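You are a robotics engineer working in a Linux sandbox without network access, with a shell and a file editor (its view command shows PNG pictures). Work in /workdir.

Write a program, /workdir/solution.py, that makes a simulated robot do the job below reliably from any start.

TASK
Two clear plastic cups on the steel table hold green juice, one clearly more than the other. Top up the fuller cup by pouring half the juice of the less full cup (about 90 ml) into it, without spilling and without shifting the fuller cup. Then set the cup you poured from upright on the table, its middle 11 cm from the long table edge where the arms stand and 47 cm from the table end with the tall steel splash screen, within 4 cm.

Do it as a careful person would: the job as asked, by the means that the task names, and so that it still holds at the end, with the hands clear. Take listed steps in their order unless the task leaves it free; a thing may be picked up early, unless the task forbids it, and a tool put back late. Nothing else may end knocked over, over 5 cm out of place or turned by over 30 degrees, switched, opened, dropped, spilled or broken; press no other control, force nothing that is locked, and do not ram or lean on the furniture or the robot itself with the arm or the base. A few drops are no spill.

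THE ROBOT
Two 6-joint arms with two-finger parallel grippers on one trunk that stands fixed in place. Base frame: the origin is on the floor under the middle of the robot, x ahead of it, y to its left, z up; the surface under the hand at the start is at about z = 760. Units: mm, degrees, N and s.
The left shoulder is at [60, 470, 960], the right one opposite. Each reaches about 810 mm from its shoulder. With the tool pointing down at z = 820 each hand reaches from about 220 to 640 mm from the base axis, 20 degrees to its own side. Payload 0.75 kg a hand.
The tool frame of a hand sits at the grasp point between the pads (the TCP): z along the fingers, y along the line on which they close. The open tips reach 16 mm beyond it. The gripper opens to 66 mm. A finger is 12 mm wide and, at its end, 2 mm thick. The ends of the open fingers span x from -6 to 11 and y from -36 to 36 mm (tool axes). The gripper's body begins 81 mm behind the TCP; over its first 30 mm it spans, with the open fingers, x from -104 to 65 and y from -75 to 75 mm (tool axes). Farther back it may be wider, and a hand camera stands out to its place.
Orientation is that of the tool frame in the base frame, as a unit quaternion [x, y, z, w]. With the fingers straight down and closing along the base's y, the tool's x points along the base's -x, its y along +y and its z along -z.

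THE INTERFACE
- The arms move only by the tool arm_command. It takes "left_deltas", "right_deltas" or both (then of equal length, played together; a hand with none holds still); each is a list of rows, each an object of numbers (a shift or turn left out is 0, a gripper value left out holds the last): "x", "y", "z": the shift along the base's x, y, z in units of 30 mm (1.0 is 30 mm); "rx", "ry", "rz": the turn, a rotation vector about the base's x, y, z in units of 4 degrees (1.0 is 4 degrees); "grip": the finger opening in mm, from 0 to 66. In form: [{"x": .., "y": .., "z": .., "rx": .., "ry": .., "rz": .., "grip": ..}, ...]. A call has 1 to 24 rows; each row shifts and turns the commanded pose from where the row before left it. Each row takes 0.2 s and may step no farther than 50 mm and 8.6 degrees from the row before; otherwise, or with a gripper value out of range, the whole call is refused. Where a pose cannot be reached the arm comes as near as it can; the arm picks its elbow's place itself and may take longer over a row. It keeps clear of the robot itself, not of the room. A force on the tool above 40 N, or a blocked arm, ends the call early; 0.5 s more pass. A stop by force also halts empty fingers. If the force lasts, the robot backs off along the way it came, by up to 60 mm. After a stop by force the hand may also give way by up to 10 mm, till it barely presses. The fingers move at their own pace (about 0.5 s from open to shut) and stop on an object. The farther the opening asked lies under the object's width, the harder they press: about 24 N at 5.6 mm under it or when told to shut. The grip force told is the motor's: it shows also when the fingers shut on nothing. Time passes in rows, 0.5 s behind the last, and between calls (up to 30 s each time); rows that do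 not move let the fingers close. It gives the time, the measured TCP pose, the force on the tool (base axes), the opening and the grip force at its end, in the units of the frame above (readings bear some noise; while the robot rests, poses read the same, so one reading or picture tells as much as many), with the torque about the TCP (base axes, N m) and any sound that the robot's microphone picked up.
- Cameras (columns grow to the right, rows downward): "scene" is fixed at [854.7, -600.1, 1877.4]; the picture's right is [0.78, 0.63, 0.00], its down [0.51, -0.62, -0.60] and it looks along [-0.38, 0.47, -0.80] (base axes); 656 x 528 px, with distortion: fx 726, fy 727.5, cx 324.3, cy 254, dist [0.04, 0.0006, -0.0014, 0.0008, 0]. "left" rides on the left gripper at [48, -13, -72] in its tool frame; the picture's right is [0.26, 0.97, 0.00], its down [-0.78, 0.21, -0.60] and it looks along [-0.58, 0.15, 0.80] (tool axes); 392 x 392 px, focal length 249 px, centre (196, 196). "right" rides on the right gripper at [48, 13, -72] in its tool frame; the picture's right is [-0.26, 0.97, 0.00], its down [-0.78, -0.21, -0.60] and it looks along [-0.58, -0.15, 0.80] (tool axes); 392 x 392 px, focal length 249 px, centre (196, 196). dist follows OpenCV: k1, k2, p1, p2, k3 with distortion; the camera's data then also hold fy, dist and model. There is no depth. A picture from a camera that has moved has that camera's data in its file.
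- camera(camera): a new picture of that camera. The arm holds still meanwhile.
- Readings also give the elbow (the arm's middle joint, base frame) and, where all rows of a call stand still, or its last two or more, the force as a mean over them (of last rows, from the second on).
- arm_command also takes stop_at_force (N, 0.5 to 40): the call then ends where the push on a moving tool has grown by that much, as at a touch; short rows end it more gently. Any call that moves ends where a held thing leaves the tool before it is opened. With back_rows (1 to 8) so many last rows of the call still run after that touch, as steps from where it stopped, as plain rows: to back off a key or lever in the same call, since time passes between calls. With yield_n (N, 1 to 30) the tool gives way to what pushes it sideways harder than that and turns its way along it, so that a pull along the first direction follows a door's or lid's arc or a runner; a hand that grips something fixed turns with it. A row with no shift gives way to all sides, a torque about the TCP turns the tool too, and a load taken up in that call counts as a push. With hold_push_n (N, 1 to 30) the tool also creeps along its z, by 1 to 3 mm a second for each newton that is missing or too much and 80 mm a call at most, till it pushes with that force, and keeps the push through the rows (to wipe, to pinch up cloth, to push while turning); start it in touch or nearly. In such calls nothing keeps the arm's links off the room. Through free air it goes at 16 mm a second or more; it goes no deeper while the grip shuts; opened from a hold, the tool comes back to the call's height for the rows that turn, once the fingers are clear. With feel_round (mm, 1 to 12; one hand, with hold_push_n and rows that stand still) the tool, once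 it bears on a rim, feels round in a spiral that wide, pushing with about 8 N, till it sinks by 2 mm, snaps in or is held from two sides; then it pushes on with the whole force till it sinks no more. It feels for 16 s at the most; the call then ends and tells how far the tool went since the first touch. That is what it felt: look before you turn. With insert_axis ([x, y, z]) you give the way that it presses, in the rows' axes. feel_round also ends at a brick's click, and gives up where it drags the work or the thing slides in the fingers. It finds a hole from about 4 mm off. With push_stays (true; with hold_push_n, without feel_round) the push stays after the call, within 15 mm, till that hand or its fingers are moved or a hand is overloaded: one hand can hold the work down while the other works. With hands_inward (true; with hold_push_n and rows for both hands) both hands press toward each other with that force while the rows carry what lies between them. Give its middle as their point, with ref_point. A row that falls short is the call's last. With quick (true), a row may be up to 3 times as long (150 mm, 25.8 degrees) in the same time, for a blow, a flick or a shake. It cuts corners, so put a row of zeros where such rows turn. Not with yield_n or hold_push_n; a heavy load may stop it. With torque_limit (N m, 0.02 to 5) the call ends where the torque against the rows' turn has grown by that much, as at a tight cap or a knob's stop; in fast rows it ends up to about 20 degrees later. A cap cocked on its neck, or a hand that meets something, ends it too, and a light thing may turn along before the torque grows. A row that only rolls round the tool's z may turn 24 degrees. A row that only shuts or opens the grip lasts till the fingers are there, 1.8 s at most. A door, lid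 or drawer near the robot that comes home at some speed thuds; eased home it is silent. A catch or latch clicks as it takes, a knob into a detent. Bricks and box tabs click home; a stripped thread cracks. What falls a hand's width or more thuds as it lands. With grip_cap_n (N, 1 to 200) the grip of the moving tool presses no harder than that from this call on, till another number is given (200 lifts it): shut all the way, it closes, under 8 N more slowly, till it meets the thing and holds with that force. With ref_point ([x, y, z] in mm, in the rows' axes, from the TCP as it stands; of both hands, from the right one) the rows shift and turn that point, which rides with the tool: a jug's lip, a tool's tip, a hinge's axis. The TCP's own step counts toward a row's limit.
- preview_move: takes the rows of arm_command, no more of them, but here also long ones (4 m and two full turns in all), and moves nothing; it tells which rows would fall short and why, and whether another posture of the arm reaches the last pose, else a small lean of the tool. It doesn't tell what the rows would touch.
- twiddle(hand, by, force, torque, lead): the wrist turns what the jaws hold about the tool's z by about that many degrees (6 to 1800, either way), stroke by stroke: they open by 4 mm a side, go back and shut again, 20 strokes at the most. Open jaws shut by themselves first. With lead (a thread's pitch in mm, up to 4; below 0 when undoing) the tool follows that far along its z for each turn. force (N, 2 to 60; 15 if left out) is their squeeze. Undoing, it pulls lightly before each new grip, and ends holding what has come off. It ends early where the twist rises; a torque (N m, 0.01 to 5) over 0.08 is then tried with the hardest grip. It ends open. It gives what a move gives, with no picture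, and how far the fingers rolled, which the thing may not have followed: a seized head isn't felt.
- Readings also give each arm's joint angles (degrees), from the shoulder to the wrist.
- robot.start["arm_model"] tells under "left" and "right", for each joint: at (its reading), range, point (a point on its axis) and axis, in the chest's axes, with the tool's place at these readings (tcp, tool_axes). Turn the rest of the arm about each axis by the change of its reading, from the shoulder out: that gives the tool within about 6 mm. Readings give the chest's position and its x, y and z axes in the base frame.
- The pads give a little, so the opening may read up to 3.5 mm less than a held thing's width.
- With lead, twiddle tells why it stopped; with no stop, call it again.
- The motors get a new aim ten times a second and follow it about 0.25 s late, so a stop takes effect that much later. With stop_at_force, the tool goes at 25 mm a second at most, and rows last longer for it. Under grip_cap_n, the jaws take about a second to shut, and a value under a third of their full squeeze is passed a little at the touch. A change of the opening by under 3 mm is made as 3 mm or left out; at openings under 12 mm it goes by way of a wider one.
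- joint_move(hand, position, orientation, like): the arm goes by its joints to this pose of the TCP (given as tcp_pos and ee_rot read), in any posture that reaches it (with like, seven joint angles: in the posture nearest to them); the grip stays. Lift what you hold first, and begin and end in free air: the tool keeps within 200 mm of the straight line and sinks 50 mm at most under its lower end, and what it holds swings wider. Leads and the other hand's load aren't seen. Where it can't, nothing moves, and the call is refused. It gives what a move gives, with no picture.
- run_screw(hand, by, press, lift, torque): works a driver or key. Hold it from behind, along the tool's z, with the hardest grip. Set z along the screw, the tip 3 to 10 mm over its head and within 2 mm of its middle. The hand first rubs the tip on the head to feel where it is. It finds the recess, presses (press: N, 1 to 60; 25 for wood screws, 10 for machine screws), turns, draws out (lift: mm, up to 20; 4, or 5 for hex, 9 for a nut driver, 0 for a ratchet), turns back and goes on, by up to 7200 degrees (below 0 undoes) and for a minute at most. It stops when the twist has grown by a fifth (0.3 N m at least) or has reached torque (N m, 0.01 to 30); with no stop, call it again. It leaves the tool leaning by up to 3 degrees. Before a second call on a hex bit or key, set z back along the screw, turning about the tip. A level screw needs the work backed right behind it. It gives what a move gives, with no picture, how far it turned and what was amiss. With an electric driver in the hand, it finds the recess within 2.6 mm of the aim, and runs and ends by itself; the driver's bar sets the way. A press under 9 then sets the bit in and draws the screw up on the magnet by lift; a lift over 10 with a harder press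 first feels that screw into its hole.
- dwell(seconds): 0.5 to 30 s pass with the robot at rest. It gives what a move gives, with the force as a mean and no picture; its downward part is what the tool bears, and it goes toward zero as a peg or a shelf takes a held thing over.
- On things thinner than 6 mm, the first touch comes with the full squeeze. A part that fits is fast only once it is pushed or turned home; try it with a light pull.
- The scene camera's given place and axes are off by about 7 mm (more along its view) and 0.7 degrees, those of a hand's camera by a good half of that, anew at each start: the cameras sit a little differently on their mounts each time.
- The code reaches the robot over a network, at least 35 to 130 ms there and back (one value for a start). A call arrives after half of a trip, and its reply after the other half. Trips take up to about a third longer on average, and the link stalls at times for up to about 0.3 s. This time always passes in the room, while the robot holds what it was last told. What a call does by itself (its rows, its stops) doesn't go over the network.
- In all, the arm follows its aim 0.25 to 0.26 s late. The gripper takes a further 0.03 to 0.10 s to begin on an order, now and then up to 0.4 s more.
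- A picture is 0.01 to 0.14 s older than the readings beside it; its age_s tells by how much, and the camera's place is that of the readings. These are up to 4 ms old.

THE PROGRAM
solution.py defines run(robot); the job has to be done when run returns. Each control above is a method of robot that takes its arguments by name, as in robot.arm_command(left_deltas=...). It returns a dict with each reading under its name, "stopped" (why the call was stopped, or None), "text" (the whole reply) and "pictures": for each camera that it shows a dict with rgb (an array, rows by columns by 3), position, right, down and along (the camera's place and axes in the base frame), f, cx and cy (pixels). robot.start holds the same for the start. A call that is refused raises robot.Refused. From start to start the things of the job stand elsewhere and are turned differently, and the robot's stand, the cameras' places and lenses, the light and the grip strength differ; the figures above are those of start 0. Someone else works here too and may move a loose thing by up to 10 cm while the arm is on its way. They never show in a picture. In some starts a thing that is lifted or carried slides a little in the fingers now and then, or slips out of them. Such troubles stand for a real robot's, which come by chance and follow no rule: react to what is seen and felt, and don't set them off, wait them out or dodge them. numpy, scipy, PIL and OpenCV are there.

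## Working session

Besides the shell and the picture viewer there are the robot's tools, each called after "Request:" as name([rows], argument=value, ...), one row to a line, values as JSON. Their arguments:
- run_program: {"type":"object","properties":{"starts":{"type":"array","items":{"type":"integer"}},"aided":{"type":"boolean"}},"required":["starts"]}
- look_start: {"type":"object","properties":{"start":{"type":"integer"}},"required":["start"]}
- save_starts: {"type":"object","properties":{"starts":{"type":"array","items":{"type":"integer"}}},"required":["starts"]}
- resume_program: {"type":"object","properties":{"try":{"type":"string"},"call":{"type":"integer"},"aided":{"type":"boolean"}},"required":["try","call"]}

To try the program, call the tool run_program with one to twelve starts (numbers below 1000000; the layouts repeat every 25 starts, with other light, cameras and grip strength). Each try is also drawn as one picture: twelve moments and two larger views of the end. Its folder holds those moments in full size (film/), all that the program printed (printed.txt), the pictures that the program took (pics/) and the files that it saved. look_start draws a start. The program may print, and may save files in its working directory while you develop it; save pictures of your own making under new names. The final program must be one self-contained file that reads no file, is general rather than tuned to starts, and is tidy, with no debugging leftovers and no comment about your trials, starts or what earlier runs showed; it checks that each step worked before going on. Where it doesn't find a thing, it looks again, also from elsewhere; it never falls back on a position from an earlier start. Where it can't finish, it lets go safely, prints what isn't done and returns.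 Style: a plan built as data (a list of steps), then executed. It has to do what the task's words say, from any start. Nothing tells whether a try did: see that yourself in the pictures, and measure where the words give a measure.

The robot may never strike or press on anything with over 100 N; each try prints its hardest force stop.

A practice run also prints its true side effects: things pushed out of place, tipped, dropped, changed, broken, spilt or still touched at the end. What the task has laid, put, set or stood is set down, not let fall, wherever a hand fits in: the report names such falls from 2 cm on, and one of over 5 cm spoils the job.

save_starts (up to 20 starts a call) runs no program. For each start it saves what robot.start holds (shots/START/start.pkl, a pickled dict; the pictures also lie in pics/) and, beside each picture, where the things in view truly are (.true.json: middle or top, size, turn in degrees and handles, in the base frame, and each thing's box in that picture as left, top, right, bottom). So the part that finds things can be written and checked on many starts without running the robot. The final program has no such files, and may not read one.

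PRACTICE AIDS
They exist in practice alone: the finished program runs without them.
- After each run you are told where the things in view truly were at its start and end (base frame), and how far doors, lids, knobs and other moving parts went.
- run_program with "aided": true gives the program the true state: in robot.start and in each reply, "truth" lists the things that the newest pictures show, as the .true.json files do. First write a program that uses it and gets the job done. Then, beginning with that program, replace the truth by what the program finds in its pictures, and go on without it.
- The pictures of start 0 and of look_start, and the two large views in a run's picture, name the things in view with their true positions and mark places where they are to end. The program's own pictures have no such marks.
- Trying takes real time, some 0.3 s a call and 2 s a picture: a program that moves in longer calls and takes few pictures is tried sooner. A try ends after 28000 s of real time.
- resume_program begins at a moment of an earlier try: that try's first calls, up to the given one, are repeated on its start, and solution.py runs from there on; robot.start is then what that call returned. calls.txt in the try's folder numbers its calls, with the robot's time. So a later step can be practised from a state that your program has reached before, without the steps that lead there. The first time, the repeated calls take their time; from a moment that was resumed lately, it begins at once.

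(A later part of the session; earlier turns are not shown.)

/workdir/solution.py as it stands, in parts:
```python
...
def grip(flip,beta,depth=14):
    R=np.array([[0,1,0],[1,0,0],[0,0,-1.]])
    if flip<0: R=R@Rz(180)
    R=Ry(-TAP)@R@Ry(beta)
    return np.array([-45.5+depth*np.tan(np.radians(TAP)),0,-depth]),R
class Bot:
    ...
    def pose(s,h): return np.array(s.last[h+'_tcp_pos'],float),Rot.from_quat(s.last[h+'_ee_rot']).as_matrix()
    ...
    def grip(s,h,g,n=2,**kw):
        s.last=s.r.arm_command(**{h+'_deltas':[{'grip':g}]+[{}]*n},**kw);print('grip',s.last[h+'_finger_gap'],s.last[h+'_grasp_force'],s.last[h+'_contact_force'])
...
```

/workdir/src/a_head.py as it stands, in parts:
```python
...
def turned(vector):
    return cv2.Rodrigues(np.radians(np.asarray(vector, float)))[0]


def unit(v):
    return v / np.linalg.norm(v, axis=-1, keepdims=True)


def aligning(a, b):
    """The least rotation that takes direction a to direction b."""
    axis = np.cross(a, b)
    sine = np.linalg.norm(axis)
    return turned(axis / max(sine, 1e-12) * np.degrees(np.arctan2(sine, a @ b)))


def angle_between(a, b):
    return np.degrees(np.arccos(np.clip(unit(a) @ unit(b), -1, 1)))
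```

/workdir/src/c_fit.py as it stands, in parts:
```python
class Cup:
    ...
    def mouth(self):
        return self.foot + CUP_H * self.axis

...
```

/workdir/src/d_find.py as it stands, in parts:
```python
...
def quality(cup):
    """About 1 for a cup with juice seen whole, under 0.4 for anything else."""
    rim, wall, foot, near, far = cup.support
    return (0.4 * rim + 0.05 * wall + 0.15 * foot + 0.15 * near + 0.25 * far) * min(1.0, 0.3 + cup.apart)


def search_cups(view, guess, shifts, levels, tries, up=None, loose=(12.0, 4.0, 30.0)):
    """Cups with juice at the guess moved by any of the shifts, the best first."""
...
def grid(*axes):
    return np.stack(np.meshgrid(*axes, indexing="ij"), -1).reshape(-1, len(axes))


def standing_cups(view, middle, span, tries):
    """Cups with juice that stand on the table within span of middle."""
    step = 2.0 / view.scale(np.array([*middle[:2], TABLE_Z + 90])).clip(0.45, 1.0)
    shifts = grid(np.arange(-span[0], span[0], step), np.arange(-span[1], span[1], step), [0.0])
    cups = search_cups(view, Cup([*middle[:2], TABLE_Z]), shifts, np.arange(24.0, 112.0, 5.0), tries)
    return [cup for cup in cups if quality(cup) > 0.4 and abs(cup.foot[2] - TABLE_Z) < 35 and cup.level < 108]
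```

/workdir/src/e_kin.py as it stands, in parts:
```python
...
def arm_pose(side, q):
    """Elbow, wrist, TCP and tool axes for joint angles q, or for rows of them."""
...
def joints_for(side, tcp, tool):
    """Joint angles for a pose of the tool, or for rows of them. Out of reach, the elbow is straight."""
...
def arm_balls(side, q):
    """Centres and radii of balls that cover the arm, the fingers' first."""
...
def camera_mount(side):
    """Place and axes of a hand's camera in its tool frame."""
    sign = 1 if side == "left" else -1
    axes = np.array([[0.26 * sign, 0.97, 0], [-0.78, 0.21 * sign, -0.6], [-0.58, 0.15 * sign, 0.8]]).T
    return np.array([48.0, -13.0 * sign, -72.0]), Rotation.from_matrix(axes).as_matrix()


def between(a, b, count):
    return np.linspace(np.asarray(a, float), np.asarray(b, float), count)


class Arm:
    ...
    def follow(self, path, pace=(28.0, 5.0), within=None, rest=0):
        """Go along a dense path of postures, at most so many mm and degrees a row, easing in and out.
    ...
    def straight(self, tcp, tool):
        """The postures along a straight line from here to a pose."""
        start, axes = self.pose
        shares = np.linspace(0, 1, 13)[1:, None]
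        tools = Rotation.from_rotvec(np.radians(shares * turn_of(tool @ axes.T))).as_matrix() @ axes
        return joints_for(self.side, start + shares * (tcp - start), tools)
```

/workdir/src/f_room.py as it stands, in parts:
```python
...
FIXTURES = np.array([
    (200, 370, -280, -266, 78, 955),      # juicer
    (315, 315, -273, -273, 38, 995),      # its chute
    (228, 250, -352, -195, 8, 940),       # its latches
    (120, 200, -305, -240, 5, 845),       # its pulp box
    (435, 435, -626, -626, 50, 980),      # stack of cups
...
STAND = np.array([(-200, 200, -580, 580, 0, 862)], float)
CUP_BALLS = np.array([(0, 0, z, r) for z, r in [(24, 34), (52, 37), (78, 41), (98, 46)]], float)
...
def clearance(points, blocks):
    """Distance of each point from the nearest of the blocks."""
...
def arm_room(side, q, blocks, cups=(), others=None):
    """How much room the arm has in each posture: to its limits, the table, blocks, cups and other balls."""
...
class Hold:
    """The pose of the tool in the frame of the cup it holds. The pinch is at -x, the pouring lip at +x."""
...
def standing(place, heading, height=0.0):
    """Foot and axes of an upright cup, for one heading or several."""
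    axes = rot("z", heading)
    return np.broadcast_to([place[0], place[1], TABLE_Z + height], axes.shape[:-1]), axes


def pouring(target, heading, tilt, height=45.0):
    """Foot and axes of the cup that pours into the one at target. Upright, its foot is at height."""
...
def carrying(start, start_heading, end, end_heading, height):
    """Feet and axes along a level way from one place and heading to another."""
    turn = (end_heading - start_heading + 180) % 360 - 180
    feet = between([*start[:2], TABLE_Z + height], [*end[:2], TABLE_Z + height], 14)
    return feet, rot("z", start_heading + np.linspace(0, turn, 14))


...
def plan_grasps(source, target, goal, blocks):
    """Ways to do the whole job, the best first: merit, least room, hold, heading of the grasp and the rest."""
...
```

```bash
cd /workdir; cat > src/g_sight.py <<'E'


def juice_volume(level, tilt=0.0):
    """Millilitres under a surface that meets the cup's axis at level, with the cup at this tilt."""
    z = np.linspace(0.25, CUP_H - 0.25, 250)
    radius = JUICE_R + TAPER * z
    chord = np.clip((z - level) / max(np.tan(np.radians(tilt)), 0.005) / radius, -1, 1)
    return float(np.sum(radius ** 2 * (np.arccos(chord) - chord * np.sqrt(1 - chord ** 2)))) * 0.5 / 1000


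def brim_level(tilt):
    return CUP_H - (JUICE_R + TAPER * CUP_H) * np.tan(np.radians(tilt))


def level_for(volume, tilt=0.0):
    return min(brentq(lambda level: juice_volume(level, tilt) - volume, -900, 900), brim_level(tilt))


def brim_tilt(volume):
    """The tilt at which this much juice just reaches the lip."""
    return brentq(lambda tilt: juice_volume(brim_level(tilt), tilt) - volume, 0, 88)


class Shot(View):
    """A view whose camera's pose can be corrected: by six joint offsets, a turn and a shift on its mount."""

    def __init__(self, camera, picture, joints, errors):
        super().__init__(picture)
        self.camera, self.joints, self.told = camera, joints, (self.origin, self.axes)
        self.correct(errors)

    def corrected(self, errors):
        origin, axes = self.told
        if self.joints is not None:
            (tcp, true_tcp), (tool, true_tool) = arm_pose(self.camera, [self.joints, self.joints + errors[:6]])[2:]
            change = true_tool @ tool.T
            origin, axes = true_tcp + change @ (origin - tcp), change @ axes
        return origin + axes @ errors[9:], axes @ turned(errors[6:9])

    def correct(self, errors):
        self.origin, self.axes = self.corrected(errors)


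class Calibration:
    """Errors of the arms and cameras, from the rule that cups stand upright and still on the table."""

    SPREAD = {"hand": np.repeat([0.5, 1.9, 0.35, 2.5], 3), "scene": np.r_[np.ones(6), np.repeat(0.5, 3), 5, 5, 9]}

    def __init__(self):
        self.errors = {camera: np.zeros(12) for camera in SIDES + ("scene",)}
        self.places, self.sightings = [], []

    def new_place(self, place):
        self.places.append(np.array(place[:2], float))
        return len(self.places) - 1

    def add(self, shot, cup, place_index):
        middle = (cup.foot + 90 * cup.axis - shot.origin) @ shot.axes
        self.sightings.append((shot, middle, cup.axis @ shot.axes, place_index, np.max(cup.doubt[3:5])))

    def solve(self):
        cameras = list(self.errors)
        spread = np.concatenate([self.SPREAD["scene" if camera == "scene" else "hand"] for camera in cameras])

        def misfit(x):
            errors, places = dict(zip(cameras, x[:36].reshape(3, 12))), x[36:].reshape(-1, 2)
            poses = {shot: shot.corrected(errors[shot.camera]) for shot in {sighting[0] for sighting in self.sightings}}
            parts = [x[:36] / spread, (places - self.places).ravel() / 200]
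            for shot, middle, axis, index, doubt in self.sightings:
                origin, axes = poses[shot]
                miss = origin + axes @ middle - [*places[index], TABLE_Z + 90]
                ray, distance = unit(axes @ middle), np.linalg.norm(middle)
                depth = miss @ ray
                parts += [(miss - depth * ray) / 1.5, [depth / (1 + distance / 110)], (axes @ axis)[:2] / np.radians(0.5 + doubt)]
            return np.concatenate(parts)

        x = least_squares(misfit, np.r_[np.concatenate(list(self.errors.values())), np.ravel(self.places)],
                          loss="soft_l1", f_scale=2.0, max_nfev=15).x
        self.errors = dict(zip(cameras, x[:36].reshape(3, 12)))
        self.places = list(x[36:].reshape(-1, 2))


def looking(side, eyes, target, row, picture_down=UP):
    """Postures that put the hand's camera at each eye, with the target in the picture's middle column at row."""
    ray = unit(target - eyes)
    right = unit(np.cross(picture_down, ray))
    camera = np.stack([right, np.cross(ray, right), ray], -1) @ rot("x", np.degrees(np.arctan((row - 196) / 249)))
    place, axes = camera_mount(side)
    tool = camera @ axes.T
    return joints_for(side, eyes - tool @ place, tool)


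def in_sight(side, q, points, hiders):
    """For each posture and point: whether the hand's camera sees it, past its own fingers and the balls."""
    _, _, tcp, tool = arm_pose(side, q)
    place, axes = camera_mount(side)
    eyes = tcp + tool @ place
    rays = points - eyes[:, None]
    local = rays @ (tool @ axes)
    u, v = np.moveaxis(196 + 249 * local[..., :2] / np.maximum(local[..., 2:], 1), -1, 0)
    u = u if side == "left" else 392 - u
    fingers = (v > 112) & (u < 130 - 0.55 * np.maximum(v - 150, 0)) | (u > 258) & (v > 150 + 0.3 * (u - 260))
    seen = (np.abs(u - 196) < 180) & (np.abs(v - 196) < 180) & ~fingers
    centres = hiders[0] - eyes[:, None]
    along = unit(rays) @ np.swapaxes(centres, 1, 2)
    across = np.sum(centres ** 2, -1)[:, None] - along ** 2
    return seen & ~np.any((across < hiders[1] ** 2) & (along > 0) & (along < np.linalg.norm(rays, axis=-1)[..., None]), -1)


def cup_marks(foot, axis, heights=(0, 60, CUP_H)):
    """Points round a cup, to judge a view by."""
    angle, height = grid(np.arange(8) * np.pi / 4, heights).T
    return Cup(foot, axis).points(WALL_R + TAPER * height, angle, height)


def join_balls(*sets):
    flat = [(centres.reshape(-1, 3), np.broadcast_to(radii, centres.shape[:-1]).ravel()) for centres, radii in sets]
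    return np.concatenate([centres for centres, _ in flat]), np.concatenate([radii for _, radii in flat])


def cup_balls(place):
    return CUP_BALLS[:, :3] + [place[0], place[1], TABLE_Z], CUP_BALLS[:, 3]
E
cat > src/i_job.py <<'E'


class Failed(Exception):
    """A step could not be done."""


class Stopped(Failed):
    """A move was cut short."""


class Known:
    """A cup that stands on the table: where it was last seen, and the levels of juice read in it."""

    def __init__(self, name, place, index, level):
        self.name, self.place, self.index, self.level = name, np.array(place[:2]), index, level


def other_side(side):
    return SIDES[1 - SIDES.index(side)]


class Cell:
    """The robot at its table: moving about safely, and looking."""

    def __init__(self, robot):
        self.robot = robot
        self.arms = {side: Arm(robot, side) for side in SIDES}
        self.calibration = Calibration()
        self.corner = None
        self.cups = []

    @property
    def blocks(self):
        if self.corner is None:
            return np.vstack([STAND, UNSURVEYED])
        return np.vstack([STAND, FIXTURES + np.r_[np.repeat(self.corner, 2), 0, 0]])

    def shot(self, camera, reply=None):
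        picture = (reply or self.robot.camera(camera=camera))["pictures"][camera]
        joints = self.arms[camera].read_joints if camera in SIDES else None
        return Shot(camera, picture, joints, self.calibration.errors[camera])

    def calibrate(self, shot=None, cups=()):
        """Update the calibration, and carry the cups seen in a shot along with its camera."""
        self.calibration.solve()
        for side, arm in self.arms.items():
            arm.offsets = self.calibration.errors[side][:6]
        if shot is None:
            return
        origin, axes = shot.origin, shot.axes
        shot.correct(self.calibration.errors[shot.camera])
        change = shot.axes @ axes.T
        for cup in cups:
            cup.foot, cup.axis, cup.axes = shot.origin + change @ (cup.foot - origin), change @ cup.axis, change @ cup.axes

    def others(self, side):
        """Balls of the other arm."""
        other = other_side(side)
        return arm_balls(other, self.arms[other].joints)

    def room(self, side, q, keep_clear=None):
        others = self.others(side) if keep_clear is None else join_balls(self.others(side), keep_clear)
        return arm_room(side, q, self.blocks, [cup.place for cup in self.cups], others)

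    def route(self, side, end):
        """A free way for an empty hand to a posture, or None."""
        start = self.arms[side].joints
        needed = min(self.room(side, np.array([start, end])).min() - 4, 22)

        def raised(q, by):
            return q + [0, -by, 0, 0, 0.5 * by * (q[4] < 100), 0]

        def tucked(q):
            return np.array([q[0], -8, 92, 0, 88, q[5]])

        stops = [[]] + [[raised(start, a), raised(end, b)] for a, b in ((0, 10), (10, 0), (10, 10), (20, 20), (32, 32))]
        stops += [[raised(start, a), tucked(start), tucked(end), raised(end, b)] for a, b in product((0, 15), repeat=2)]
        for way in stops:
            corners = [start, *way, end]
            path = np.vstack([between(a, b, 14) for a, b in zip(corners, corners[1:])])
            if self.room(side, path).min() >= needed:
                return path
        return None

    def go(self, side, postures, within=None):
        """Go to the first of the postures that has a free way."""
        for q in postures:
            path = self.route(side, q)
            if path is not None:
                self.arms[side].follow(path, within=within)
                return
        raise Failed(f"the {side} arm has no free way")

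    def park(self, side, keep_clear=None):
        """Take an arm back over the stand."""
        headings = np.array([55, 40, 70, 25, 85, 10]) * JOINT_SIGNS[side][0]
        postures = np.array([[heading, -18, 102, 0, 90, heading] for heading in headings], float)
        room = np.minimum(self.room(side, postures, keep_clear), 45)
        self.go(side, postures[np.argsort(-room, kind="stable")])

    def watch(self, side, scenes, keep_clear=None, unlike=None):
        """Bring a hand's camera to where it best sees the scenes, each being points, their weight and balls in the way."""
        points = np.vstack([scene[0] for scene in scenes])
        middle = (points.min(0) + points.max(0)) / 2
        heading, rise, distance, row = grid(np.arange(0, 360, 15.0), (14, 24, 34, 46, 60), (240, 300, 370, 450), (80, 150)).T
        eyes = middle + distance[:, None] * (rot("z", heading) @ rot("y", -rise))[..., 0]
        q = looking(side, eyes, middle, row)
        room = self.room(side, q, keep_clear)
        fit = room > 12
        if not fit.any():
            raise Failed(f"the {side} hand has no place to look from")
        q, eyes, room, rise, distance = q[fit], eyes[fit], room[fit], rise[fit], distance[fit]
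        merit = sum(weight * in_sight(side, q, marks, hiders).mean(1) for marks, weight, hiders in scenes)
        merit /= sum(scene[1] for scene in scenes)
        sight_lines = middle + np.linspace(0.2, 1, 8)[:, None, None] * (eyes - middle)
        merit -= 0.3 * (clearance(sight_lines, self.blocks).min(0) < 20)
        merit -= (distance - 240) / 1500 + np.abs(rise - 24) / 300 + np.maximum(32 - room, 0) / 100
        if unlike is not None:
            merit -= 0.6 * np.exp(-(cdist(eyes, unlike).min(1) / 90) ** 2)
        self.go(side, q[np.argsort(-merit)[:25]])

    def standing_scene(self, known, weight=1.0, hiders=None):
        balls = [cup_balls(cup.place) for cup in self.cups if cup is not known] + [hiders or NO_BALLS]
        return cup_marks([*known.place, TABLE_Z], UP), weight, join_balls(*balls)

    def spot(self, shot, known, span=22.0):
        """The cup near its known place in a shot, or None."""
        found = standing_cups(shot, known.place, (span, span), 3 if span < 50 else 6)
        rivals = [cup.place for cup in self.cups if cup is not known]
        found = [cup for cup in found if quality(cup) > 0.45 and cup.support[0] > 0.25
                 and all(np.linalg.norm(cup.mouth[:2] - place) > 60 for place in rivals)]
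        return found[0] if found else None

    def note(self, shot, sightings, tolerance=9.0):
        """Take in where cups were seen: (known cup, cup in the shot) pairs."""
        for known, cup in sightings:
            if np.linalg.norm((cup.foot + 90 * cup.axis)[:2] - self.calibration.places[known.index]) > tolerance:
                known.index = self.calibration.new_place(cup.foot)
            self.calibration.add(shot, cup, known.index)
        self.calibrate(shot, [cup for _, cup in sightings])
        for known, cup in sightings:
            known.place = (cup.foot + 90 * cup.axis)[:2]
E
cat >> src/f_room.py <<'E'


NO_BALLS = np.zeros((0, 3)), np.zeros(0)
UNSURVEYED = np.array([(240, 1000, -900, 900, 0, 900), (370, 1000, 100, 900, 0, 1000), (470, 1000, -900, 900, 0, 1000),
                       (240, 1000, 450, 900, 0, 1310), (240, 1000, -900, -400, 0, 1230)], float)
E
cat > dev_tail.py <<'E'


import pickle as _pk, time as _tm
LOG=[]
class Spy:
    def __init__(s,r): s._r=r;s.start=r.start;s.Refused=r.Refused;s.truth=r.start.get('truth');s.t=0
    def camera(s,camera):
        r=s._r.camera(camera=camera);s.truth=r.get('truth');return r
    def arm_command(s,**k):
        r=s._r.arm_command(**k);s.t=r['t'];s.last=r
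        f=max(np.linalg.norm(r[h+'_contact_force']) for h in SIDES);s.fmax=max(f,getattr(s,'fmax',0))
        if 'sound' in r['text'] : print('SOUND',[l for l in r['text'].split('\n') if 'sound' in l])
        return r
    def __getattr__(s,n):
        if n=='fmax': raise AttributeError
        return getattr(s._r,n)
def tcups(r): return [(t['centre'],t['tilt']) for t in (r.truth or []) if t['name']=='plastic cup'][:2]
np.set_printoptions(precision=1,suppress=True,linewidth=170)
E
cat > e3.py <<'E'
def run(robot):
    robot=Spy(robot);c=Cell(robot)
    def shot(cam,tag):
        s=c.shot(cam);LOG.append((tag,cam,dict(rgb=s.rgb.astype(np.uint8),position=s.origin,right=s.axes[:,0],down=s.axes[:,1],along=s.axes[:,2],f=s.focal[0],fy=s.focal[1],cx=s.centre[0]+.5,cy=s.centre[1]+.5,dist=s.dist),tcups(robot),robot.t));return s
    try:
        T=np.array([t for t in robot.start['truth'] if t['name']=='steel table'][0]['top'][:2])
        (a,_),(b,_)=tcups(robot)
        A=Known('A',a,c.calibration.new_place(a),52);B=Known('B',b,c.calibration.new_place(b),74);c.cups=[A,B]
        for cam in('scene','left','right'):
            s=c.shot(cam,robot.start);seen=[(k,c.spot(s,k,40)) for k in c.cups];c.note(s,[x for x in seen if x[1]],60)
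        q=looking('left',np.array([T[0]-310-60,300,1150.]),np.array([T[0]-310+70,560,760.]),80,np.array([1.,0,0]));print(q,c.room('left',q))
        c.go('left',[q]);shot('left','corner')
        c.corner=T+[-310,540];goal=c.corner+[110,-470]
        for h in SIDES:
            c.park(other_side(h))
            c.watch(h,[c.standing_scene(k) for k in c.cups]);s=shot(h,'survey')
            seen=[(k,c.spot(s,k,40)) for k in c.cups];c.note(s,[x for x in seen if x[1]],40)
            print(h,[(k.place,f.foot[2],quality(f),f.level) for k,f in seen if f],tcups(robot))
        print(c.calibration.errors)
        m,r,hold,y,rest=plan_grasps(A.place,B.place,goal,c.blocks)[0];h=hold.side;o=other_side(h);arm=c.arms[h];print(h,m,r,y,rest)
        way=[hold.balls(*standing(A.place,y)),hold.balls(*pouring(B.place,rest['pour'],np.array([0,25,50,78.]),rest['height']))]
        c.park(o,join_balls(*way))
        tcp,tool=hold.tool(*standing(A.place,y))
        c.go(h,[joints_for(h,tcp-90*tool[:,2],tool)],within=4)
        for back in(90,45):
            s=shot(h,'pre');f=c.spot(s,A)
            print('pre',f and (f.foot,f.axis*57,quality(f),f.level),tcups(robot)[:1])
            if f: c.note(s,[(A,f)]);foot=f.mouth-CUP_H*UP
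            tcp,tool=hold.tool(foot,rot('z',y))
            if back==90: arm.grip(46)
            arm.follow(arm.straight(tcp-(back-45)*tool[:,2],tool),(12,3),2.0);print('at',arm.pose[0]-(tcp-(back-45)*tool[:,2]),robot.t)
        arm.grip(0);print('gap',arm['finger_gap'],arm['grasp_force']);shot(h,'shut');print(tcups(robot))
        arm.follow(hold.joints(*standing(foot,y,rest['height']))[None],(10,3),4);shot(h,'lift');print(tcups(robot),arm['finger_gap'])
        arm.follow(hold.joints(*carrying(foot,y,pouring(B.place,rest['pour'],0.)[0],rest['pour'],rest['height'])),(14,4),4)
        scenes=[]
        for t in(50,72.):
            ft,ax=pouring(B.place,rest['pour'],t);bl=hold.balls(ft,ax)
            scenes+=[c.standing_scene(B,1.5,(bl[0],bl[1]-6)),(cup_marks(ft,ax[:,2]),1,join_balls((bl[0][FINGER_BALLS:-4],bl[1][FINGER_BALLS:-4]-6),cup_balls(B.place)))]
        c.cups=[B];scenes[0]=scenes[0]
        c.watch(o,scenes,way[1]);vol=juice_volume(52.5)
        print('brim',vol,brim_tilt(vol),brim_tilt(vol/2));first=True;now=0
        for t in[0,25,45,50,53,55,57,59,61,63,65,67,69,71,71,60,45,0]:
            ts=np.linspace(now,t,8);now=t
            arm.follow(hold.joints(*pouring(B.place,rest['pour'],ts,rest['height'])),(10,3 if t<50 else .7),3,rest=4)
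            s=shot(o,'t%d'%t);f=c.spot(s,B)
            if first: c.note(s,[(B,f)]);first=False
            ft,ax=hold.cup(*arm.pose);tilt=angle_between(ax[:,2],UP)
            g=search_cups(s,Cup(ft,ax[:,2]),grid(*[np.arange(-12,13,3.)]*3),[level_for(vol,tilt)],3,UP)
            g=g[0] if g else None
            print('t',t,'%.1f'%robot.t,'true',tcups(robot)[0],'hold %.1f'%tilt,'B',f and '%.1f %.0fml q%.2f'%(f.level,juice_volume(f.level),quality(f)),
              g and ('A tilt %.1f v %.0f q%.2f'%(angle_between(g.axis,UP),juice_volume(g.level,angle_between(g.axis,UP)),quality(g)),g.foot+62.5*g.axis,g.mouth-ft-125*ax[:,2]),arm['finger_gap'])
            if f: vol=min(juice_volume(52.5),juice_volume(52.5)+juice_volume(74.5)-juice_volume(f.level))
            if g and t in(0,25,45) and quality(g)>.5:
                tcp,tool=arm.pose;ax=aligning(ax[:,2],g.axis)@ax;hold=Hold(h,(tcp-g.foot)@ax,ax.T@tool)
        c.park(o,hold.balls(*standing(goal,rest['rest'],45)))
        arm.follow(hold.joints(*carrying(pouring(B.place,rest['pour'],0.)[0],rest['pour'],goal,rest['rest'],rest['height'])),(14,4),4)
        for z in(12,8,4,0,-4,-8):
            arm.follow(hold.joints(*standing(goal,rest['rest'],z))[None],(8,2));shot(h,'down')
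            print(z,hold.cup(*arm.pose)[0],arm['contact_force'],[t['foot_top_z'] for t in robot.truth if t['name']=='plastic cup'][:1],tcups(robot)[:1],arm.trim)
        arm.grip(40);tcp,tool=arm.pose;arm.follow(arm.straight(tcp-80*tool[:,2],tool),(10,3));shot(h,'end');print(tcups(robot),goal,robot.fmax)
    finally: _pk.dump(LOG,open('log.pkl','wb'))
E
cat src/*.py dev_tail.py e3.py > solution.py; python3 -c "import solution"
```

```text
(no output)
```

Request:
run_program(starts=[2], aided=true)

```text
start 2: the program ran to its end; ended at 137 s after 81 calls; force stops 0; side effects: none; picture: runs/006_start2/film.png
truly, at the start (base frame, mm): plastic cup middle [363.0, 90.0, 823.0], turned 82.0 degrees; plastic cup middle [402.0, -130.0, 823.0], turned 0.0 degrees; steel table top [560.0, 0.0, 760.0], turned -90.0 degrees; right juicer latch middle [489.0, 183.0, 890.0], turned to 0.0 degrees (shut 0.0, open 28.0); juicer lid middle [512.0, 267.0, 947.0], turned -90.0 degrees; pulp lump middle [408.0, 250.0, 795.0], turned 160.0 degrees; pulp box middle [407.0, 267.0, 805.0], turned -90.0 degrees; pulp lump middle [405.0, 271.0, 792.0], turned 99.0 degrees; juicer strainer middle [540.0, 261.0, 889.0], turned -90.0 degrees; left juicer latch middle [489.0, 351.0, 890.0], turned to 0.0 degrees (shut 0.0, open 28.0); wiping cloth middle [382.0, -298.0, 777.0], its own corners [[401.0, -363.0, 761.0], [460.0, -290.0, 763.0], [374.0, -202.0, 761.0], [334.0, -320.0, 761.0]], 23% lying open; juicer middle [534.0, 267.0, 835.0], turned -90.0 degrees
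truly, at the end (base frame, mm): plastic cup middle [363.0, 68.0, 823.0], turned 70.0 degrees; plastic cup middle [402.0, -130.0, 823.0], turned 0.0 degrees; steel table top [560.0, 0.0, 760.0], turned -90.0 degrees; right juicer latch middle [489.0, 183.0, 890.0], turned to 0.0 degrees (shut 0.0, open 28.0); pulp lump middle [409.0, 250.0, 779.0], turned -39.0 degrees; pulp box middle [407.0, 267.0, 805.0], turned -90.0 degrees; juicer lid middle [512.0, 267.0, 947.0], turned -90.0 degrees; juicer strainer middle [540.0, 261.0, 889.0], turned -90.0 degrees; juicer middle [534.0, 267.0, 835.0], turned -90.0 degrees; left juicer latch middle [489.0, 351.0, 890.0], turned to 0.0 degrees (shut 0.0, open 28.0); yellow power lead middle [445.0, 530.0, 1003.0]; wiping cloth middle [382.0, -298.0, 777.0], its own corners [[401.0, -363.0, 761.0], [460.0, -290.0, 763.0], [374.0, -202.0, 761.0], [334.0, -320.0, 761.0]], 23% lying open; plastic cup middle [685.0, -86.0, 914.0], turned 75.0 degrees; plastic cup middle [685.0, -86.0, 884.0], turned 75.0 degrees; plastic cup middle [541.0, 404.0, 823.0], turned 110.0 degrees; juicer cord middle [682.0, 169.0, 775.0]
truly, parts that move: right juicer latch turns from 0 (shut) to 28 (open) degrees: 0 at the start, 0 to 0 on the way, 0 at the end; left juicer latch turns from 0 (shut) to 28 (open) degrees: 0 at the start, 0 to 0 on the way, 0 at the end; film roll turns from 0 (shut) to 360 (open) degrees: -0 at the start, -0 to -0 on the way, -0 at the end; juicer speed dial turns from 0 (shut) to 90 (open) degrees: 0 at the start, 0 to 0 on the way, 0 at the end
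d 59.0 B 74.1 262ml q0.91 ('A tilt 59.1 v 159 q0.75', array([333.3, -61.2, 923.6]), array([ 0.4, -2. , -2.3])) 4.9
t 61 81.8 true ([337.0, -62.0, 927.0], 61) hold 61.0 B 74.1 262ml q0.88 ('A tilt 61.2 v 156 q0.74', array([334.8, -62.5, 925.7]), array([ 0.3, -2.4, -2.5])) 4.9
t 63 84.7 true ([336.0, -63.0, 926.0], 63) hold 62.9 B 75.3 268ml q0.81 ('A tilt 63.0 v 151 q0.76', array([333.5, -63. , 925. ]), array([ 0.3, -2.2, -2.8])) 4.9
t 65 87.7 true ([336.0, -63.0, 926.0], 65) hold 65.1 B 78.0 280ml q0.84 ('A tilt 65.2 v 138 q0.72', array([334.3, -63.6, 925.3]), array([ 0.1, -1.7, -2.9])) 4.9
t 67 90.8 true ([336.0, -62.0, 928.0], 67) hold 66.8 B 81.9 299ml q0.86 ('A tilt 66.7 v 118 q0.76', array([334.2, -62.9, 927.6]), array([-0.1, -2.2, -2.3])) 4.9
t 69 93.9 true ([338.0, -63.0, 930.0], 69) hold 69.1 B 86.8 322ml q0.84 ('A tilt 69.2 v 97 q0.80', array([335.6, -63.5, 929.1]), array([-0.2, -2.7, -3.6])) 4.9
t 71 97.1 true ([338.0, -65.0, 931.0], 71) hold 71.1 B 90.0 338ml q0.85 ('A tilt 71.1 v 79 q0.79', array([335.8, -65.4, 929.9]), array([-0.2, -2.3, -2.9])) 4.9
t 71 99.3 true ([338.0, -65.0, 931.0], 71) hold 71.1 B 91.4 346ml q0.86 ('A tilt 71.0 v 71 q0.83', array([335.7, -65.7, 929.7]), array([-0.2, -2.6, -3. ])) 4.5
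t 60 105.6 true ([336.0, -63.0, 922.0], 60) hold 60.0 B 91.1 344ml q0.91 ('A tilt 60.1 v 73 q0.71', array([333.5, -63.2, 921.6]), array([ 0.6, -2.9, -2.5])) 4.5
t 45 109.1 true ([338.0, -62.0, 921.0], 45) hold 45.1 B 91.2 344ml q0.86 ('A tilt 44.7 v 86 q0.77', array([336.7, -59.5, 920.4]), array([ 0.7, -0.2, -0.4])) 4.5
t 0 115.2 true ([310.0, -35.0, 872.0], 1) hold 0.3 B 91.2 344ml q0.94 ('A tilt 0.6 v 89 q0.85', array([309.4, -32.2, 872.4]), array([2.2, 1.4, 3.3])) 4.5
12 [361.7  68.6 771.8] [0.3, 0.4, 4.0] [[772.0, 898.0]] [([362.0, 66.0, 835.0], 0)] [ 0.1 -0.5  0.  -0.1 -0.3 -0.4]
8 [362.4  69.4 768.8] [1.1, 2.5, 4.7] [[769.0, 895.0]] [([362.0, 66.0, 832.0], 0)] [ 0.1 -0.6  0.2  0.  -0.5 -0.3]
4 [362.2  69.3 765.4] [0.5, 2.9, 4.8] [[765.0, 892.0]] [([362.0, 66.0, 829.0], 0)] [ 0.1 -0.5  0.3  0.1 -0.5 -0.4]
0 [362.2  69.9 760.5] [-0.2, 2.3, 4.0] [[760.0, 886.0]] [([362.0, 66.0, 823.0], 0)] [ 0.1 -0.5  0.4  0.3 -0.5 -0.5]
-4 [362.   71.1 758.5] [3.1, 11.6, 9.7] [[760.0, 886.0]] [([362.0, 67.0, 823.0], 0)] [ 0.  -0.4  0.4  0.4 -0.3 -0.1]
-8 [362.3  71.8 759.2] [3.5, 13.4, 16.0] [[760.0, 886.0]] [([362.0, 68.0, 823.0], 1)] [-0.1  0.2  0.3  0.7 -0.2  0.2]
[([363.0, 68.0, 823.0], 0), ([402.0, -130.0, 823.0], 0)] [360.  70.] 24.500204080782673
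```

```bash
cd /workdir; ls; wc -l src/*.py; cat src/a_head.py src/b_view.py src/c_fit.py src/d_find.py
```

```text
dbg.py
dev_tail.py
e1.py
e2.py
e3.py
fits.pkl
fr.py
kin.py
lib0.py
pics
runs
search.py
shots
solution.py
src
start0
summ.py
t1.py
t2.py
t3.py
t4.py
t5.py
util.py
   52 src/a_head.py
   58 src/b_view.py
  138 src/c_fit.py
   82 src/d_find.py
  157 src/e_kin.py
  164 src/f_room.py
  122 src/g_sight.py
  142 src/i_job.py
  915 total
from functools import cached_property
from itertools import product

import cv2
import numpy as np
from scipy.optimize import brentq, least_squares
from scipy.spatial.distance import cdist
from scipy.spatial.transform import Rotation

TABLE_Z = 760.0
UP = np.array([0.0, 0.0, 1.0])

# The cup, in its own frame: origin in the middle of its foot, z along its axis.
CUP_H = 125.0
RIM_R, RIM_Z, BEAD = 45.5, 123.3, 3.5
WALL_R, JUICE_R, TAPER = 28.2, 29.0, 0.121


def rot(axis, degrees):
    """Rotation about "x", "y" or "z"; an array of angles gives an array of matrices."""
    angle = np.radians(np.asarray(degrees, float))
    k = "xyz".index(axis)
    i, j = (k + 1) % 3, (k + 2) % 3
    matrix = np.zeros(angle.shape + (3, 3))
    matrix[..., k, k] = 1
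    matrix[..., i, i] = matrix[..., j, j] = np.cos(angle)
    matrix[..., j, i] = np.sin(angle)
    matrix[..., i, j] = -np.sin(angle)
    return matrix


def turn_of(matrix):
    return np.degrees(Rotation.from_matrix(matrix).as_rotvec())


def turned(vector):
    return cv2.Rodrigues(np.radians(np.asarray(vector, float)))[0]


def unit(v):
    return v / np.linalg.norm(v, axis=-1, keepdims=True)


def aligning(a, b):
    """The least rotation that takes direction a to direction b."""
    axis = np.cross(a, b)
    sine = np.linalg.norm(axis)
    return turned(axis / max(sine, 1e-12) * np.degrees(np.arctan2(sine, a @ b)))


def angle_between(a, b):
    return np.degrees(np.arccos(np.clip(unit(a) @ unit(b), -1, 1)))


class View:
    """A picture with its camera."""

    def __init__(self, picture):
        self.rgb = np.asarray(picture["rgb"], np.float32)
        self.origin = np.array(picture["position"], float)
        axes = np.stack([picture["right"], picture["down"], picture["along"]], 1)
        self.axes = Rotation.from_matrix(axes).as_matrix()
        self.focal = np.array([picture["f"], picture.get("fy", picture["f"])])
        self.centre = np.array([picture["cx"], picture["cy"]]) - 0.5
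        self.dist = np.array(picture.get("dist", np.zeros(5)), float)
        red, green, blue = np.moveaxis(self.rgb, 2, 0)
        self.white = 0.6 * blue + 0.4 * red
        self.light = green
        self.green = green - 0.5 * (red + blue)

    @cached_property
    def cues(self):
        """Three images from 0 to 1: thin bright lines, edges of juice, and juice."""
        def smooth(image, sigma):
            return cv2.GaussianBlur(image, (0, 0), sigma)

        def slope(image):
            image = smooth(image, 0.8)
            return np.hypot(cv2.Sobel(image, -1, 1, 0), cv2.Sobel(image, -1, 0, 1)) / 8

        bright = cv2.morphologyEx(smooth(self.white, 0.6), cv2.MORPH_TOPHAT, np.ones((7, 7), np.uint8))
        juice = np.clip((smooth(self.green, 1.0) - 12) / 10, 0, 1) * (self.light > self.rgb[..., 0])
        edges = np.maximum(slope(self.green), 0.8 * slope(self.light)) * cv2.dilate(juice, np.ones((3, 3), np.uint8))
        return smooth(np.clip((bright - 4) / 25, 0, 1), 1.0), smooth(np.clip((edges - 1.5) / 5, 0, 1), 1.0), juice

    def project(self, points):
        local = (points - self.origin) @ self.axes
        depth = np.maximum(local[..., 2], 1.0)
        x, y = local[..., 0] / depth, local[..., 1] / depth
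        k1, k2, p1, p2, k3 = self.dist
        r2 = np.minimum(x * x + y * y, 2.0)
        gain = 1 + r2 * (k1 + r2 * (k2 + r2 * k3))
        bent = np.stack([x * gain + 2 * p1 * x * y + p2 * (r2 + 2 * x * x),
                         y * gain + 2 * p2 * x * y + p1 * (r2 + 2 * y * y)], -1)
        return bent * self.focal + self.centre

    def scale(self, points):
        """Pixels per millimetre at these points."""
        return self.focal[0] / np.maximum((points - self.origin) @ self.axes[:, 2], 1.0)

    def inside(self, pixels, margin=2):
        height, width = self.rgb.shape[:2]
        return np.all((pixels >= margin) & (pixels <= [width - 1 - margin, height - 1 - margin]), -1)

    @staticmethod
    def sample(image, pixels):
        flat = pixels.reshape(-1, pixels.shape[-2], 2).astype(np.float32)
        parts = [cv2.remap(image, part[..., 0], part[..., 1], cv2.INTER_LINEAR, borderMode=cv2.BORDER_REPLICATE)
                 for part in np.array_split(flat, 1 + len(flat) // 30000)]
        return np.concatenate(parts).reshape(pixels.shape[:-1])


class Cup:
    """A cup's foot, its axis, and the height on the axis at which the juice stands."""

    def __init__(self, foot, axis=UP, level=60.0):
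        self.foot, self.axis, self.level = np.array(foot, float), unit(np.array(axis, float)), float(level)
        self.axes = aligning(UP, self.axis)

    def points(self, radius, angle, height):
        local = np.stack(np.broadcast_arrays(radius * np.cos(angle), radius * np.sin(angle), height), -1)
        return self.foot + local @ self.axes.T

    @property
    def mouth(self):
        return self.foot + CUP_H * self.axis

    def shore(self, angle, up):
        """Height of the juice's edge on the wall, where its surface is square to up."""
        n = up @ self.axes
        side = n[0] * np.cos(angle) + n[1] * np.sin(angle)
        return (n[2] * self.level - JUICE_R * side) / np.maximum(n[2] + TAPER * side, 0.02)

    def facing(self, eye):
        """Middle and half width of the angles at which the wall's outside faces the eye."""
        x, y, z = (eye - self.foot) @ self.axes
        return np.arctan2(y, x), np.arccos(np.clip((WALL_R + TAPER * z) / max(np.hypot(x, y), 1e-6), -1, 1))


RIM, WALL, FOOT, SHORE_NEAR, SHORE_FAR = range(5)


def outline_samples(cup, view, up, with_juice=True):
    """Kind, angle and height of points on the lines that the cup shows in this view."""
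    middle, half = cup.facing(view.origin)
    ring = np.linspace(-np.pi, np.pi, 72, endpoint=False)
    samples = [(RIM, middle + a, RIM_Z) for a in ring]
    if half > 0.5:
        samples += [(WALL, middle + side * half, z) for side in (-1, 1) for z in np.linspace(12, 104, 14)]
        samples += [(FOOT, middle + a, 1.0) for a in ring[::2] if abs(a) < half - 0.1]
    if with_juice:
        for a in ring:
            z = cup.shore(middle + a, up)
            if 5 < z < CUP_H - 8 and abs(abs(a) - half) > 0.12:
                samples.append((SHORE_NEAR if abs(a) < half else SHORE_FAR, middle + a, z))
    kind, angle, height = np.array(samples).T
    return kind.astype(int), angle, height


def outline_points(cup, up, kind, angle, height):
    wet = kind >= SHORE_NEAR
    height = np.where(wet, cup.shore(angle, up), height)
    radius = np.where(kind == RIM, RIM_R, np.where(wet, JUICE_R, WALL_R) + TAPER * height)
    return cup.points(radius, angle, height)


def line_strengths(view, cup, up, samples, reach, step=0.25):
    """How much the picture looks like each line, at offsets across it. Also the pixels and normals."""
    kind, angle, height = samples
    points = outline_points(cup, up, *samples)
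    pixels = view.project(points)
    ahead = outline_points(cup, up, kind, angle + 0.01 * (kind != WALL), height + 0.5 * (kind == WALL))
    along = unit(view.project(ahead) - pixels + 1e-9)
    normal = along[:, ::-1] * [1, -1]
    inward = view.project(cup.points(0.0, 0.0, cup.level)) - pixels
    normal *= np.where(np.sum(normal * inward, 1) < 0, -1, 1)[:, None]
    offsets = np.arange(-reach, reach + 0.01, step)
    across = pixels[:, None] + offsets[:, None] * normal[:, None]

    def beside(image, gap):
        at = across + (np.reshape(gap, (-1, 1)) * normal)[:, None]
        return sum(view.sample(image, at + k * along[:, None]) for k in (-1.0, 0.0, 1.0)) / 3

    half_bead = np.where(kind == RIM, 0.5 * BEAD * view.scale(points), 0.3)
    gap = half_bead + 1.3
    crest = (beside(view.white, 0.5 * half_bead) + beside(view.white, -0.5 * half_bead)) / 2
    a, b = beside(view.white, gap), beside(view.white, -gap)
    ridge = crest - (a + b) / 2 - 0.3 * np.abs(a - b)
    inner, outer = beside(view.light, 1.2), beside(view.light, -1.2)
    green_in, green_out = beside(view.green, 1.2), beside(view.green, -1.2)
    on_juice = np.clip((green_in - 10) / 10, 0, 1)
    near = (inner - outer) * on_juice * np.clip((green_out - 6) / 8, 0, 1) * (outer > 0.55 * inner)
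    far = (green_in - green_out + 0.4 * np.maximum(inner - outer, 0)) * on_juice
    strength = np.where((kind < SHORE_NEAR)[:, None], ridge, np.where((kind == SHORE_NEAR)[:, None], near, far))
    return np.maximum(strength, 0) * view.inside(across, 3), offsets, pixels, normal


def fit_cup(view, guess, up=None, loose=(30.0, 6.0, 30.0), reaches=(5, 4, 3, 2, 2, 1.5), with_juice=True):
    """Pull a cup's outline onto the picture. With no up, the cup stands upright in truth.

    loose tells how far off the guess may be in place, lean and level.
    The result carries support: for each kind of line, the share that was found.
    """
    spread = np.repeat(loose, (3, 2, 1))

    def varied(x):
        axis = guess.axes @ np.array([np.radians(x[3]), np.radians(x[4]), 1.0])
        return Cup(guess.foot + x[:3] + 90 * (guess.axis - unit(axis)), axis, guess.level + x[5])

    def plumb(cup):
        return cup.axis if up is None else up

    x = np.zeros(6)
    for reach in reaches:
        cup = varied(x)
        samples = outline_samples(cup, view, plumb(cup), with_juice)
        strength, offsets, pixels, normal = line_strengths(view, cup, plumb(cup), samples, reach + 1)
        peak = (strength >= np.roll(strength, 1, 1)) & (strength >= np.roll(strength, -1, 1))
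        peak[:, [0, -1]] = False
        best = np.argmax(peak * np.sqrt(strength) * np.exp(-0.5 * (offsets / reach) ** 2), 1)
        rows = np.arange(len(best))
        found = strength[rows, best] * peak[rows, best]
        target = pixels + offsets[best][:, None] * normal
        weight = np.sqrt(np.clip((found - 2) / 12, 0, 1))
        scatter = max(0.35, reach / 5)

        def misfit(x):
            cup = varied(x)
            return np.sum((view.project(outline_points(cup, plumb(cup), *samples)) - target) * normal, 1)

        error = misfit(x)
        slopes = np.stack([(misfit(x + 0.05 * e) - error) / 0.05 for e in np.eye(6)], 1)
        step = np.zeros(6)
        for softness in (4, 2, 1, 1, 1, 1):
            w = (weight / scatter) ** 2 / (1 + ((error + slopes @ step) / (1.5 * softness * scatter)) ** 2) ** 2
            normal_matrix = slopes.T @ (w[:, None] * slopes) + np.diag(spread ** -2.0)
            step = -np.linalg.solve(normal_matrix, slopes.T @ (w * error) + x / spread ** 2)
        x = x + step
    cup = varied(x)
    hit = (found > 4) & (np.abs(misfit(x)) < 0.8)
    cup.support = np.array([hit[samples[0] == k].sum() / max((samples[0] == k).sum(), 8) for k in range(5)])
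    middle, half = cup.facing(view.origin)
    side, height = grid([-1, 1], np.linspace(20, 120, 8)).T
    beside = view.project(cup.points(WALL_R + 9 + TAPER * height, middle + side * max(half, 1.2), height))
    cup.apart = 1 - view.sample(view.cues[2], beside[None]).mean()
    cup.doubt = np.sqrt(np.diag(np.linalg.inv(normal_matrix)))
    cup.debug = (samples, target, normal, weight, misfit(x))
    return cup


def juice_height(view, cup, up):
    """The level at which the juice's edge fits the picture best."""
    levels = np.arange(10.0, 114.0, 1.5)
    middle, half = cup.facing(view.origin)
    level, side = grid(levels, np.linspace(-np.pi, np.pi, 30, endpoint=False)).T
    stack = Cup(cup.foot, cup.axis)
    stack.level = level
    height = stack.shore(middle + side, up)
    kind = np.where(np.abs(side) < half, SHORE_NEAR, SHORE_FAR)
    strength = line_strengths(view, stack, up, (kind, middle + side, height), 0.5, 0.5)[0].max(1)
    strength = np.minimum(strength, 40) * (height > 3) * (height < CUP_H - 6)
    return levels[np.argmax(strength.reshape(len(levels), -1).sum(1))]


def likeness(view, guess, shifts, levels, up):
    """For each shift of the guess: how much the picture shows a rim over juice, and at which level."""
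    ring = np.linspace(0, 2 * np.pi, 32, endpoint=False)

    def mean_on(image, points):
        pixels = view.project(points + shifts[:, None])
        return (view.sample(image, pixels) * view.inside(pixels)).mean(1)

    ridges, juice_edges, juice = view.cues
    scores = []
    for level in levels:
        height = np.clip(Cup(guess.foot, guess.axis, level).shore(ring, up), 0, CUP_H)
        shore = guess.points(JUICE_R + TAPER * height, ring, height)
        surface = 0.7 * shore[::4] + 0.3 * shore.mean(0)
        scores.append(mean_on(juice, surface) * (0.2 + mean_on(juice_edges, shore)))
    scores = np.array(scores)
    rim = mean_on(ridges, guess.points(RIM_R, ring, RIM_Z))
    return scores.max(0) * (0.2 + rim), np.asarray(levels)[scores.argmax(0)]


def quality(cup):
    """About 1 for a cup with juice seen whole, under 0.4 for anything else."""
    rim, wall, foot, near, far = cup.support
    return (0.4 * rim + 0.05 * wall + 0.15 * foot + 0.15 * near + 0.25 * far) * min(1.0, 0.3 + cup.apart)


def search_cups(view, guess, shifts, levels, tries, up=None, loose=(12.0, 4.0, 30.0)):
    """Cups with juice at the guess moved by any of the shifts, the best first."""
    plumb = guess.axis if up is None else up
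    wet = guess.points(12.0, np.arange(4) * np.pi / 2, 0.6 * np.min(levels))
    pixels = view.project(wet + shifts[:, None])
    shifts = shifts[(view.sample(view.cues[2], pixels).max(1) > 0.3) | (len(levels) < 4)]
    if len(shifts) == 0:
        return []
    scores, best_levels = likeness(view, guess, shifts, levels, plumb)
    places = view.project(guess.mouth + shifts)
    cups = []
    for _ in range(tries):
        k = np.argmax(scores)
        if scores[k] <= 0.03:
            break
        start = Cup(guess.foot + shifts[k], guess.axis, best_levels[k])
        scores[np.linalg.norm(places - places[k], axis=1) < 9 * view.scale(start.mouth)] = 0
        cup = fit_cup(view, start, up, loose)
        if quality(cup) > 0.25 and len(levels) > 1:
            level = juice_height(view, cup, cup.axis if up is None else up)
            if abs(level - cup.level) > 2.5:
                cup = fit_cup(view, Cup(cup.foot, cup.axis, level), up, loose, (3, 2, 2, 1.5))
        cups.append(cup)
    distinct = []
    for cup in sorted(cups, key=quality, reverse=True):
        if all(np.linalg.norm(cup.mouth - other.mouth) > 70 for other in distinct):
            distinct.append(cup)
    return distinct


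def grid(*axes):
    return np.stack(np.meshgrid(*axes, indexing="ij"), -1).reshape(-1, len(axes))


def standing_cups(view, middle, span, tries):
    """Cups with juice that stand on the table within span of middle."""
    step = 2.0 / view.scale(np.array([*middle[:2], TABLE_Z + 90])).clip(0.45, 1.0)
    shifts = grid(np.arange(-span[0], span[0], step), np.arange(-span[1], span[1], step), [0.0])
    cups = search_cups(view, Cup([*middle[:2], TABLE_Z]), shifts, np.arange(24.0, 112.0, 5.0), tries)
    return [cup for cup in cups if quality(cup) > 0.4 and abs(cup.foot[2] - TABLE_Z) < 35 and cup.level < 108]
```

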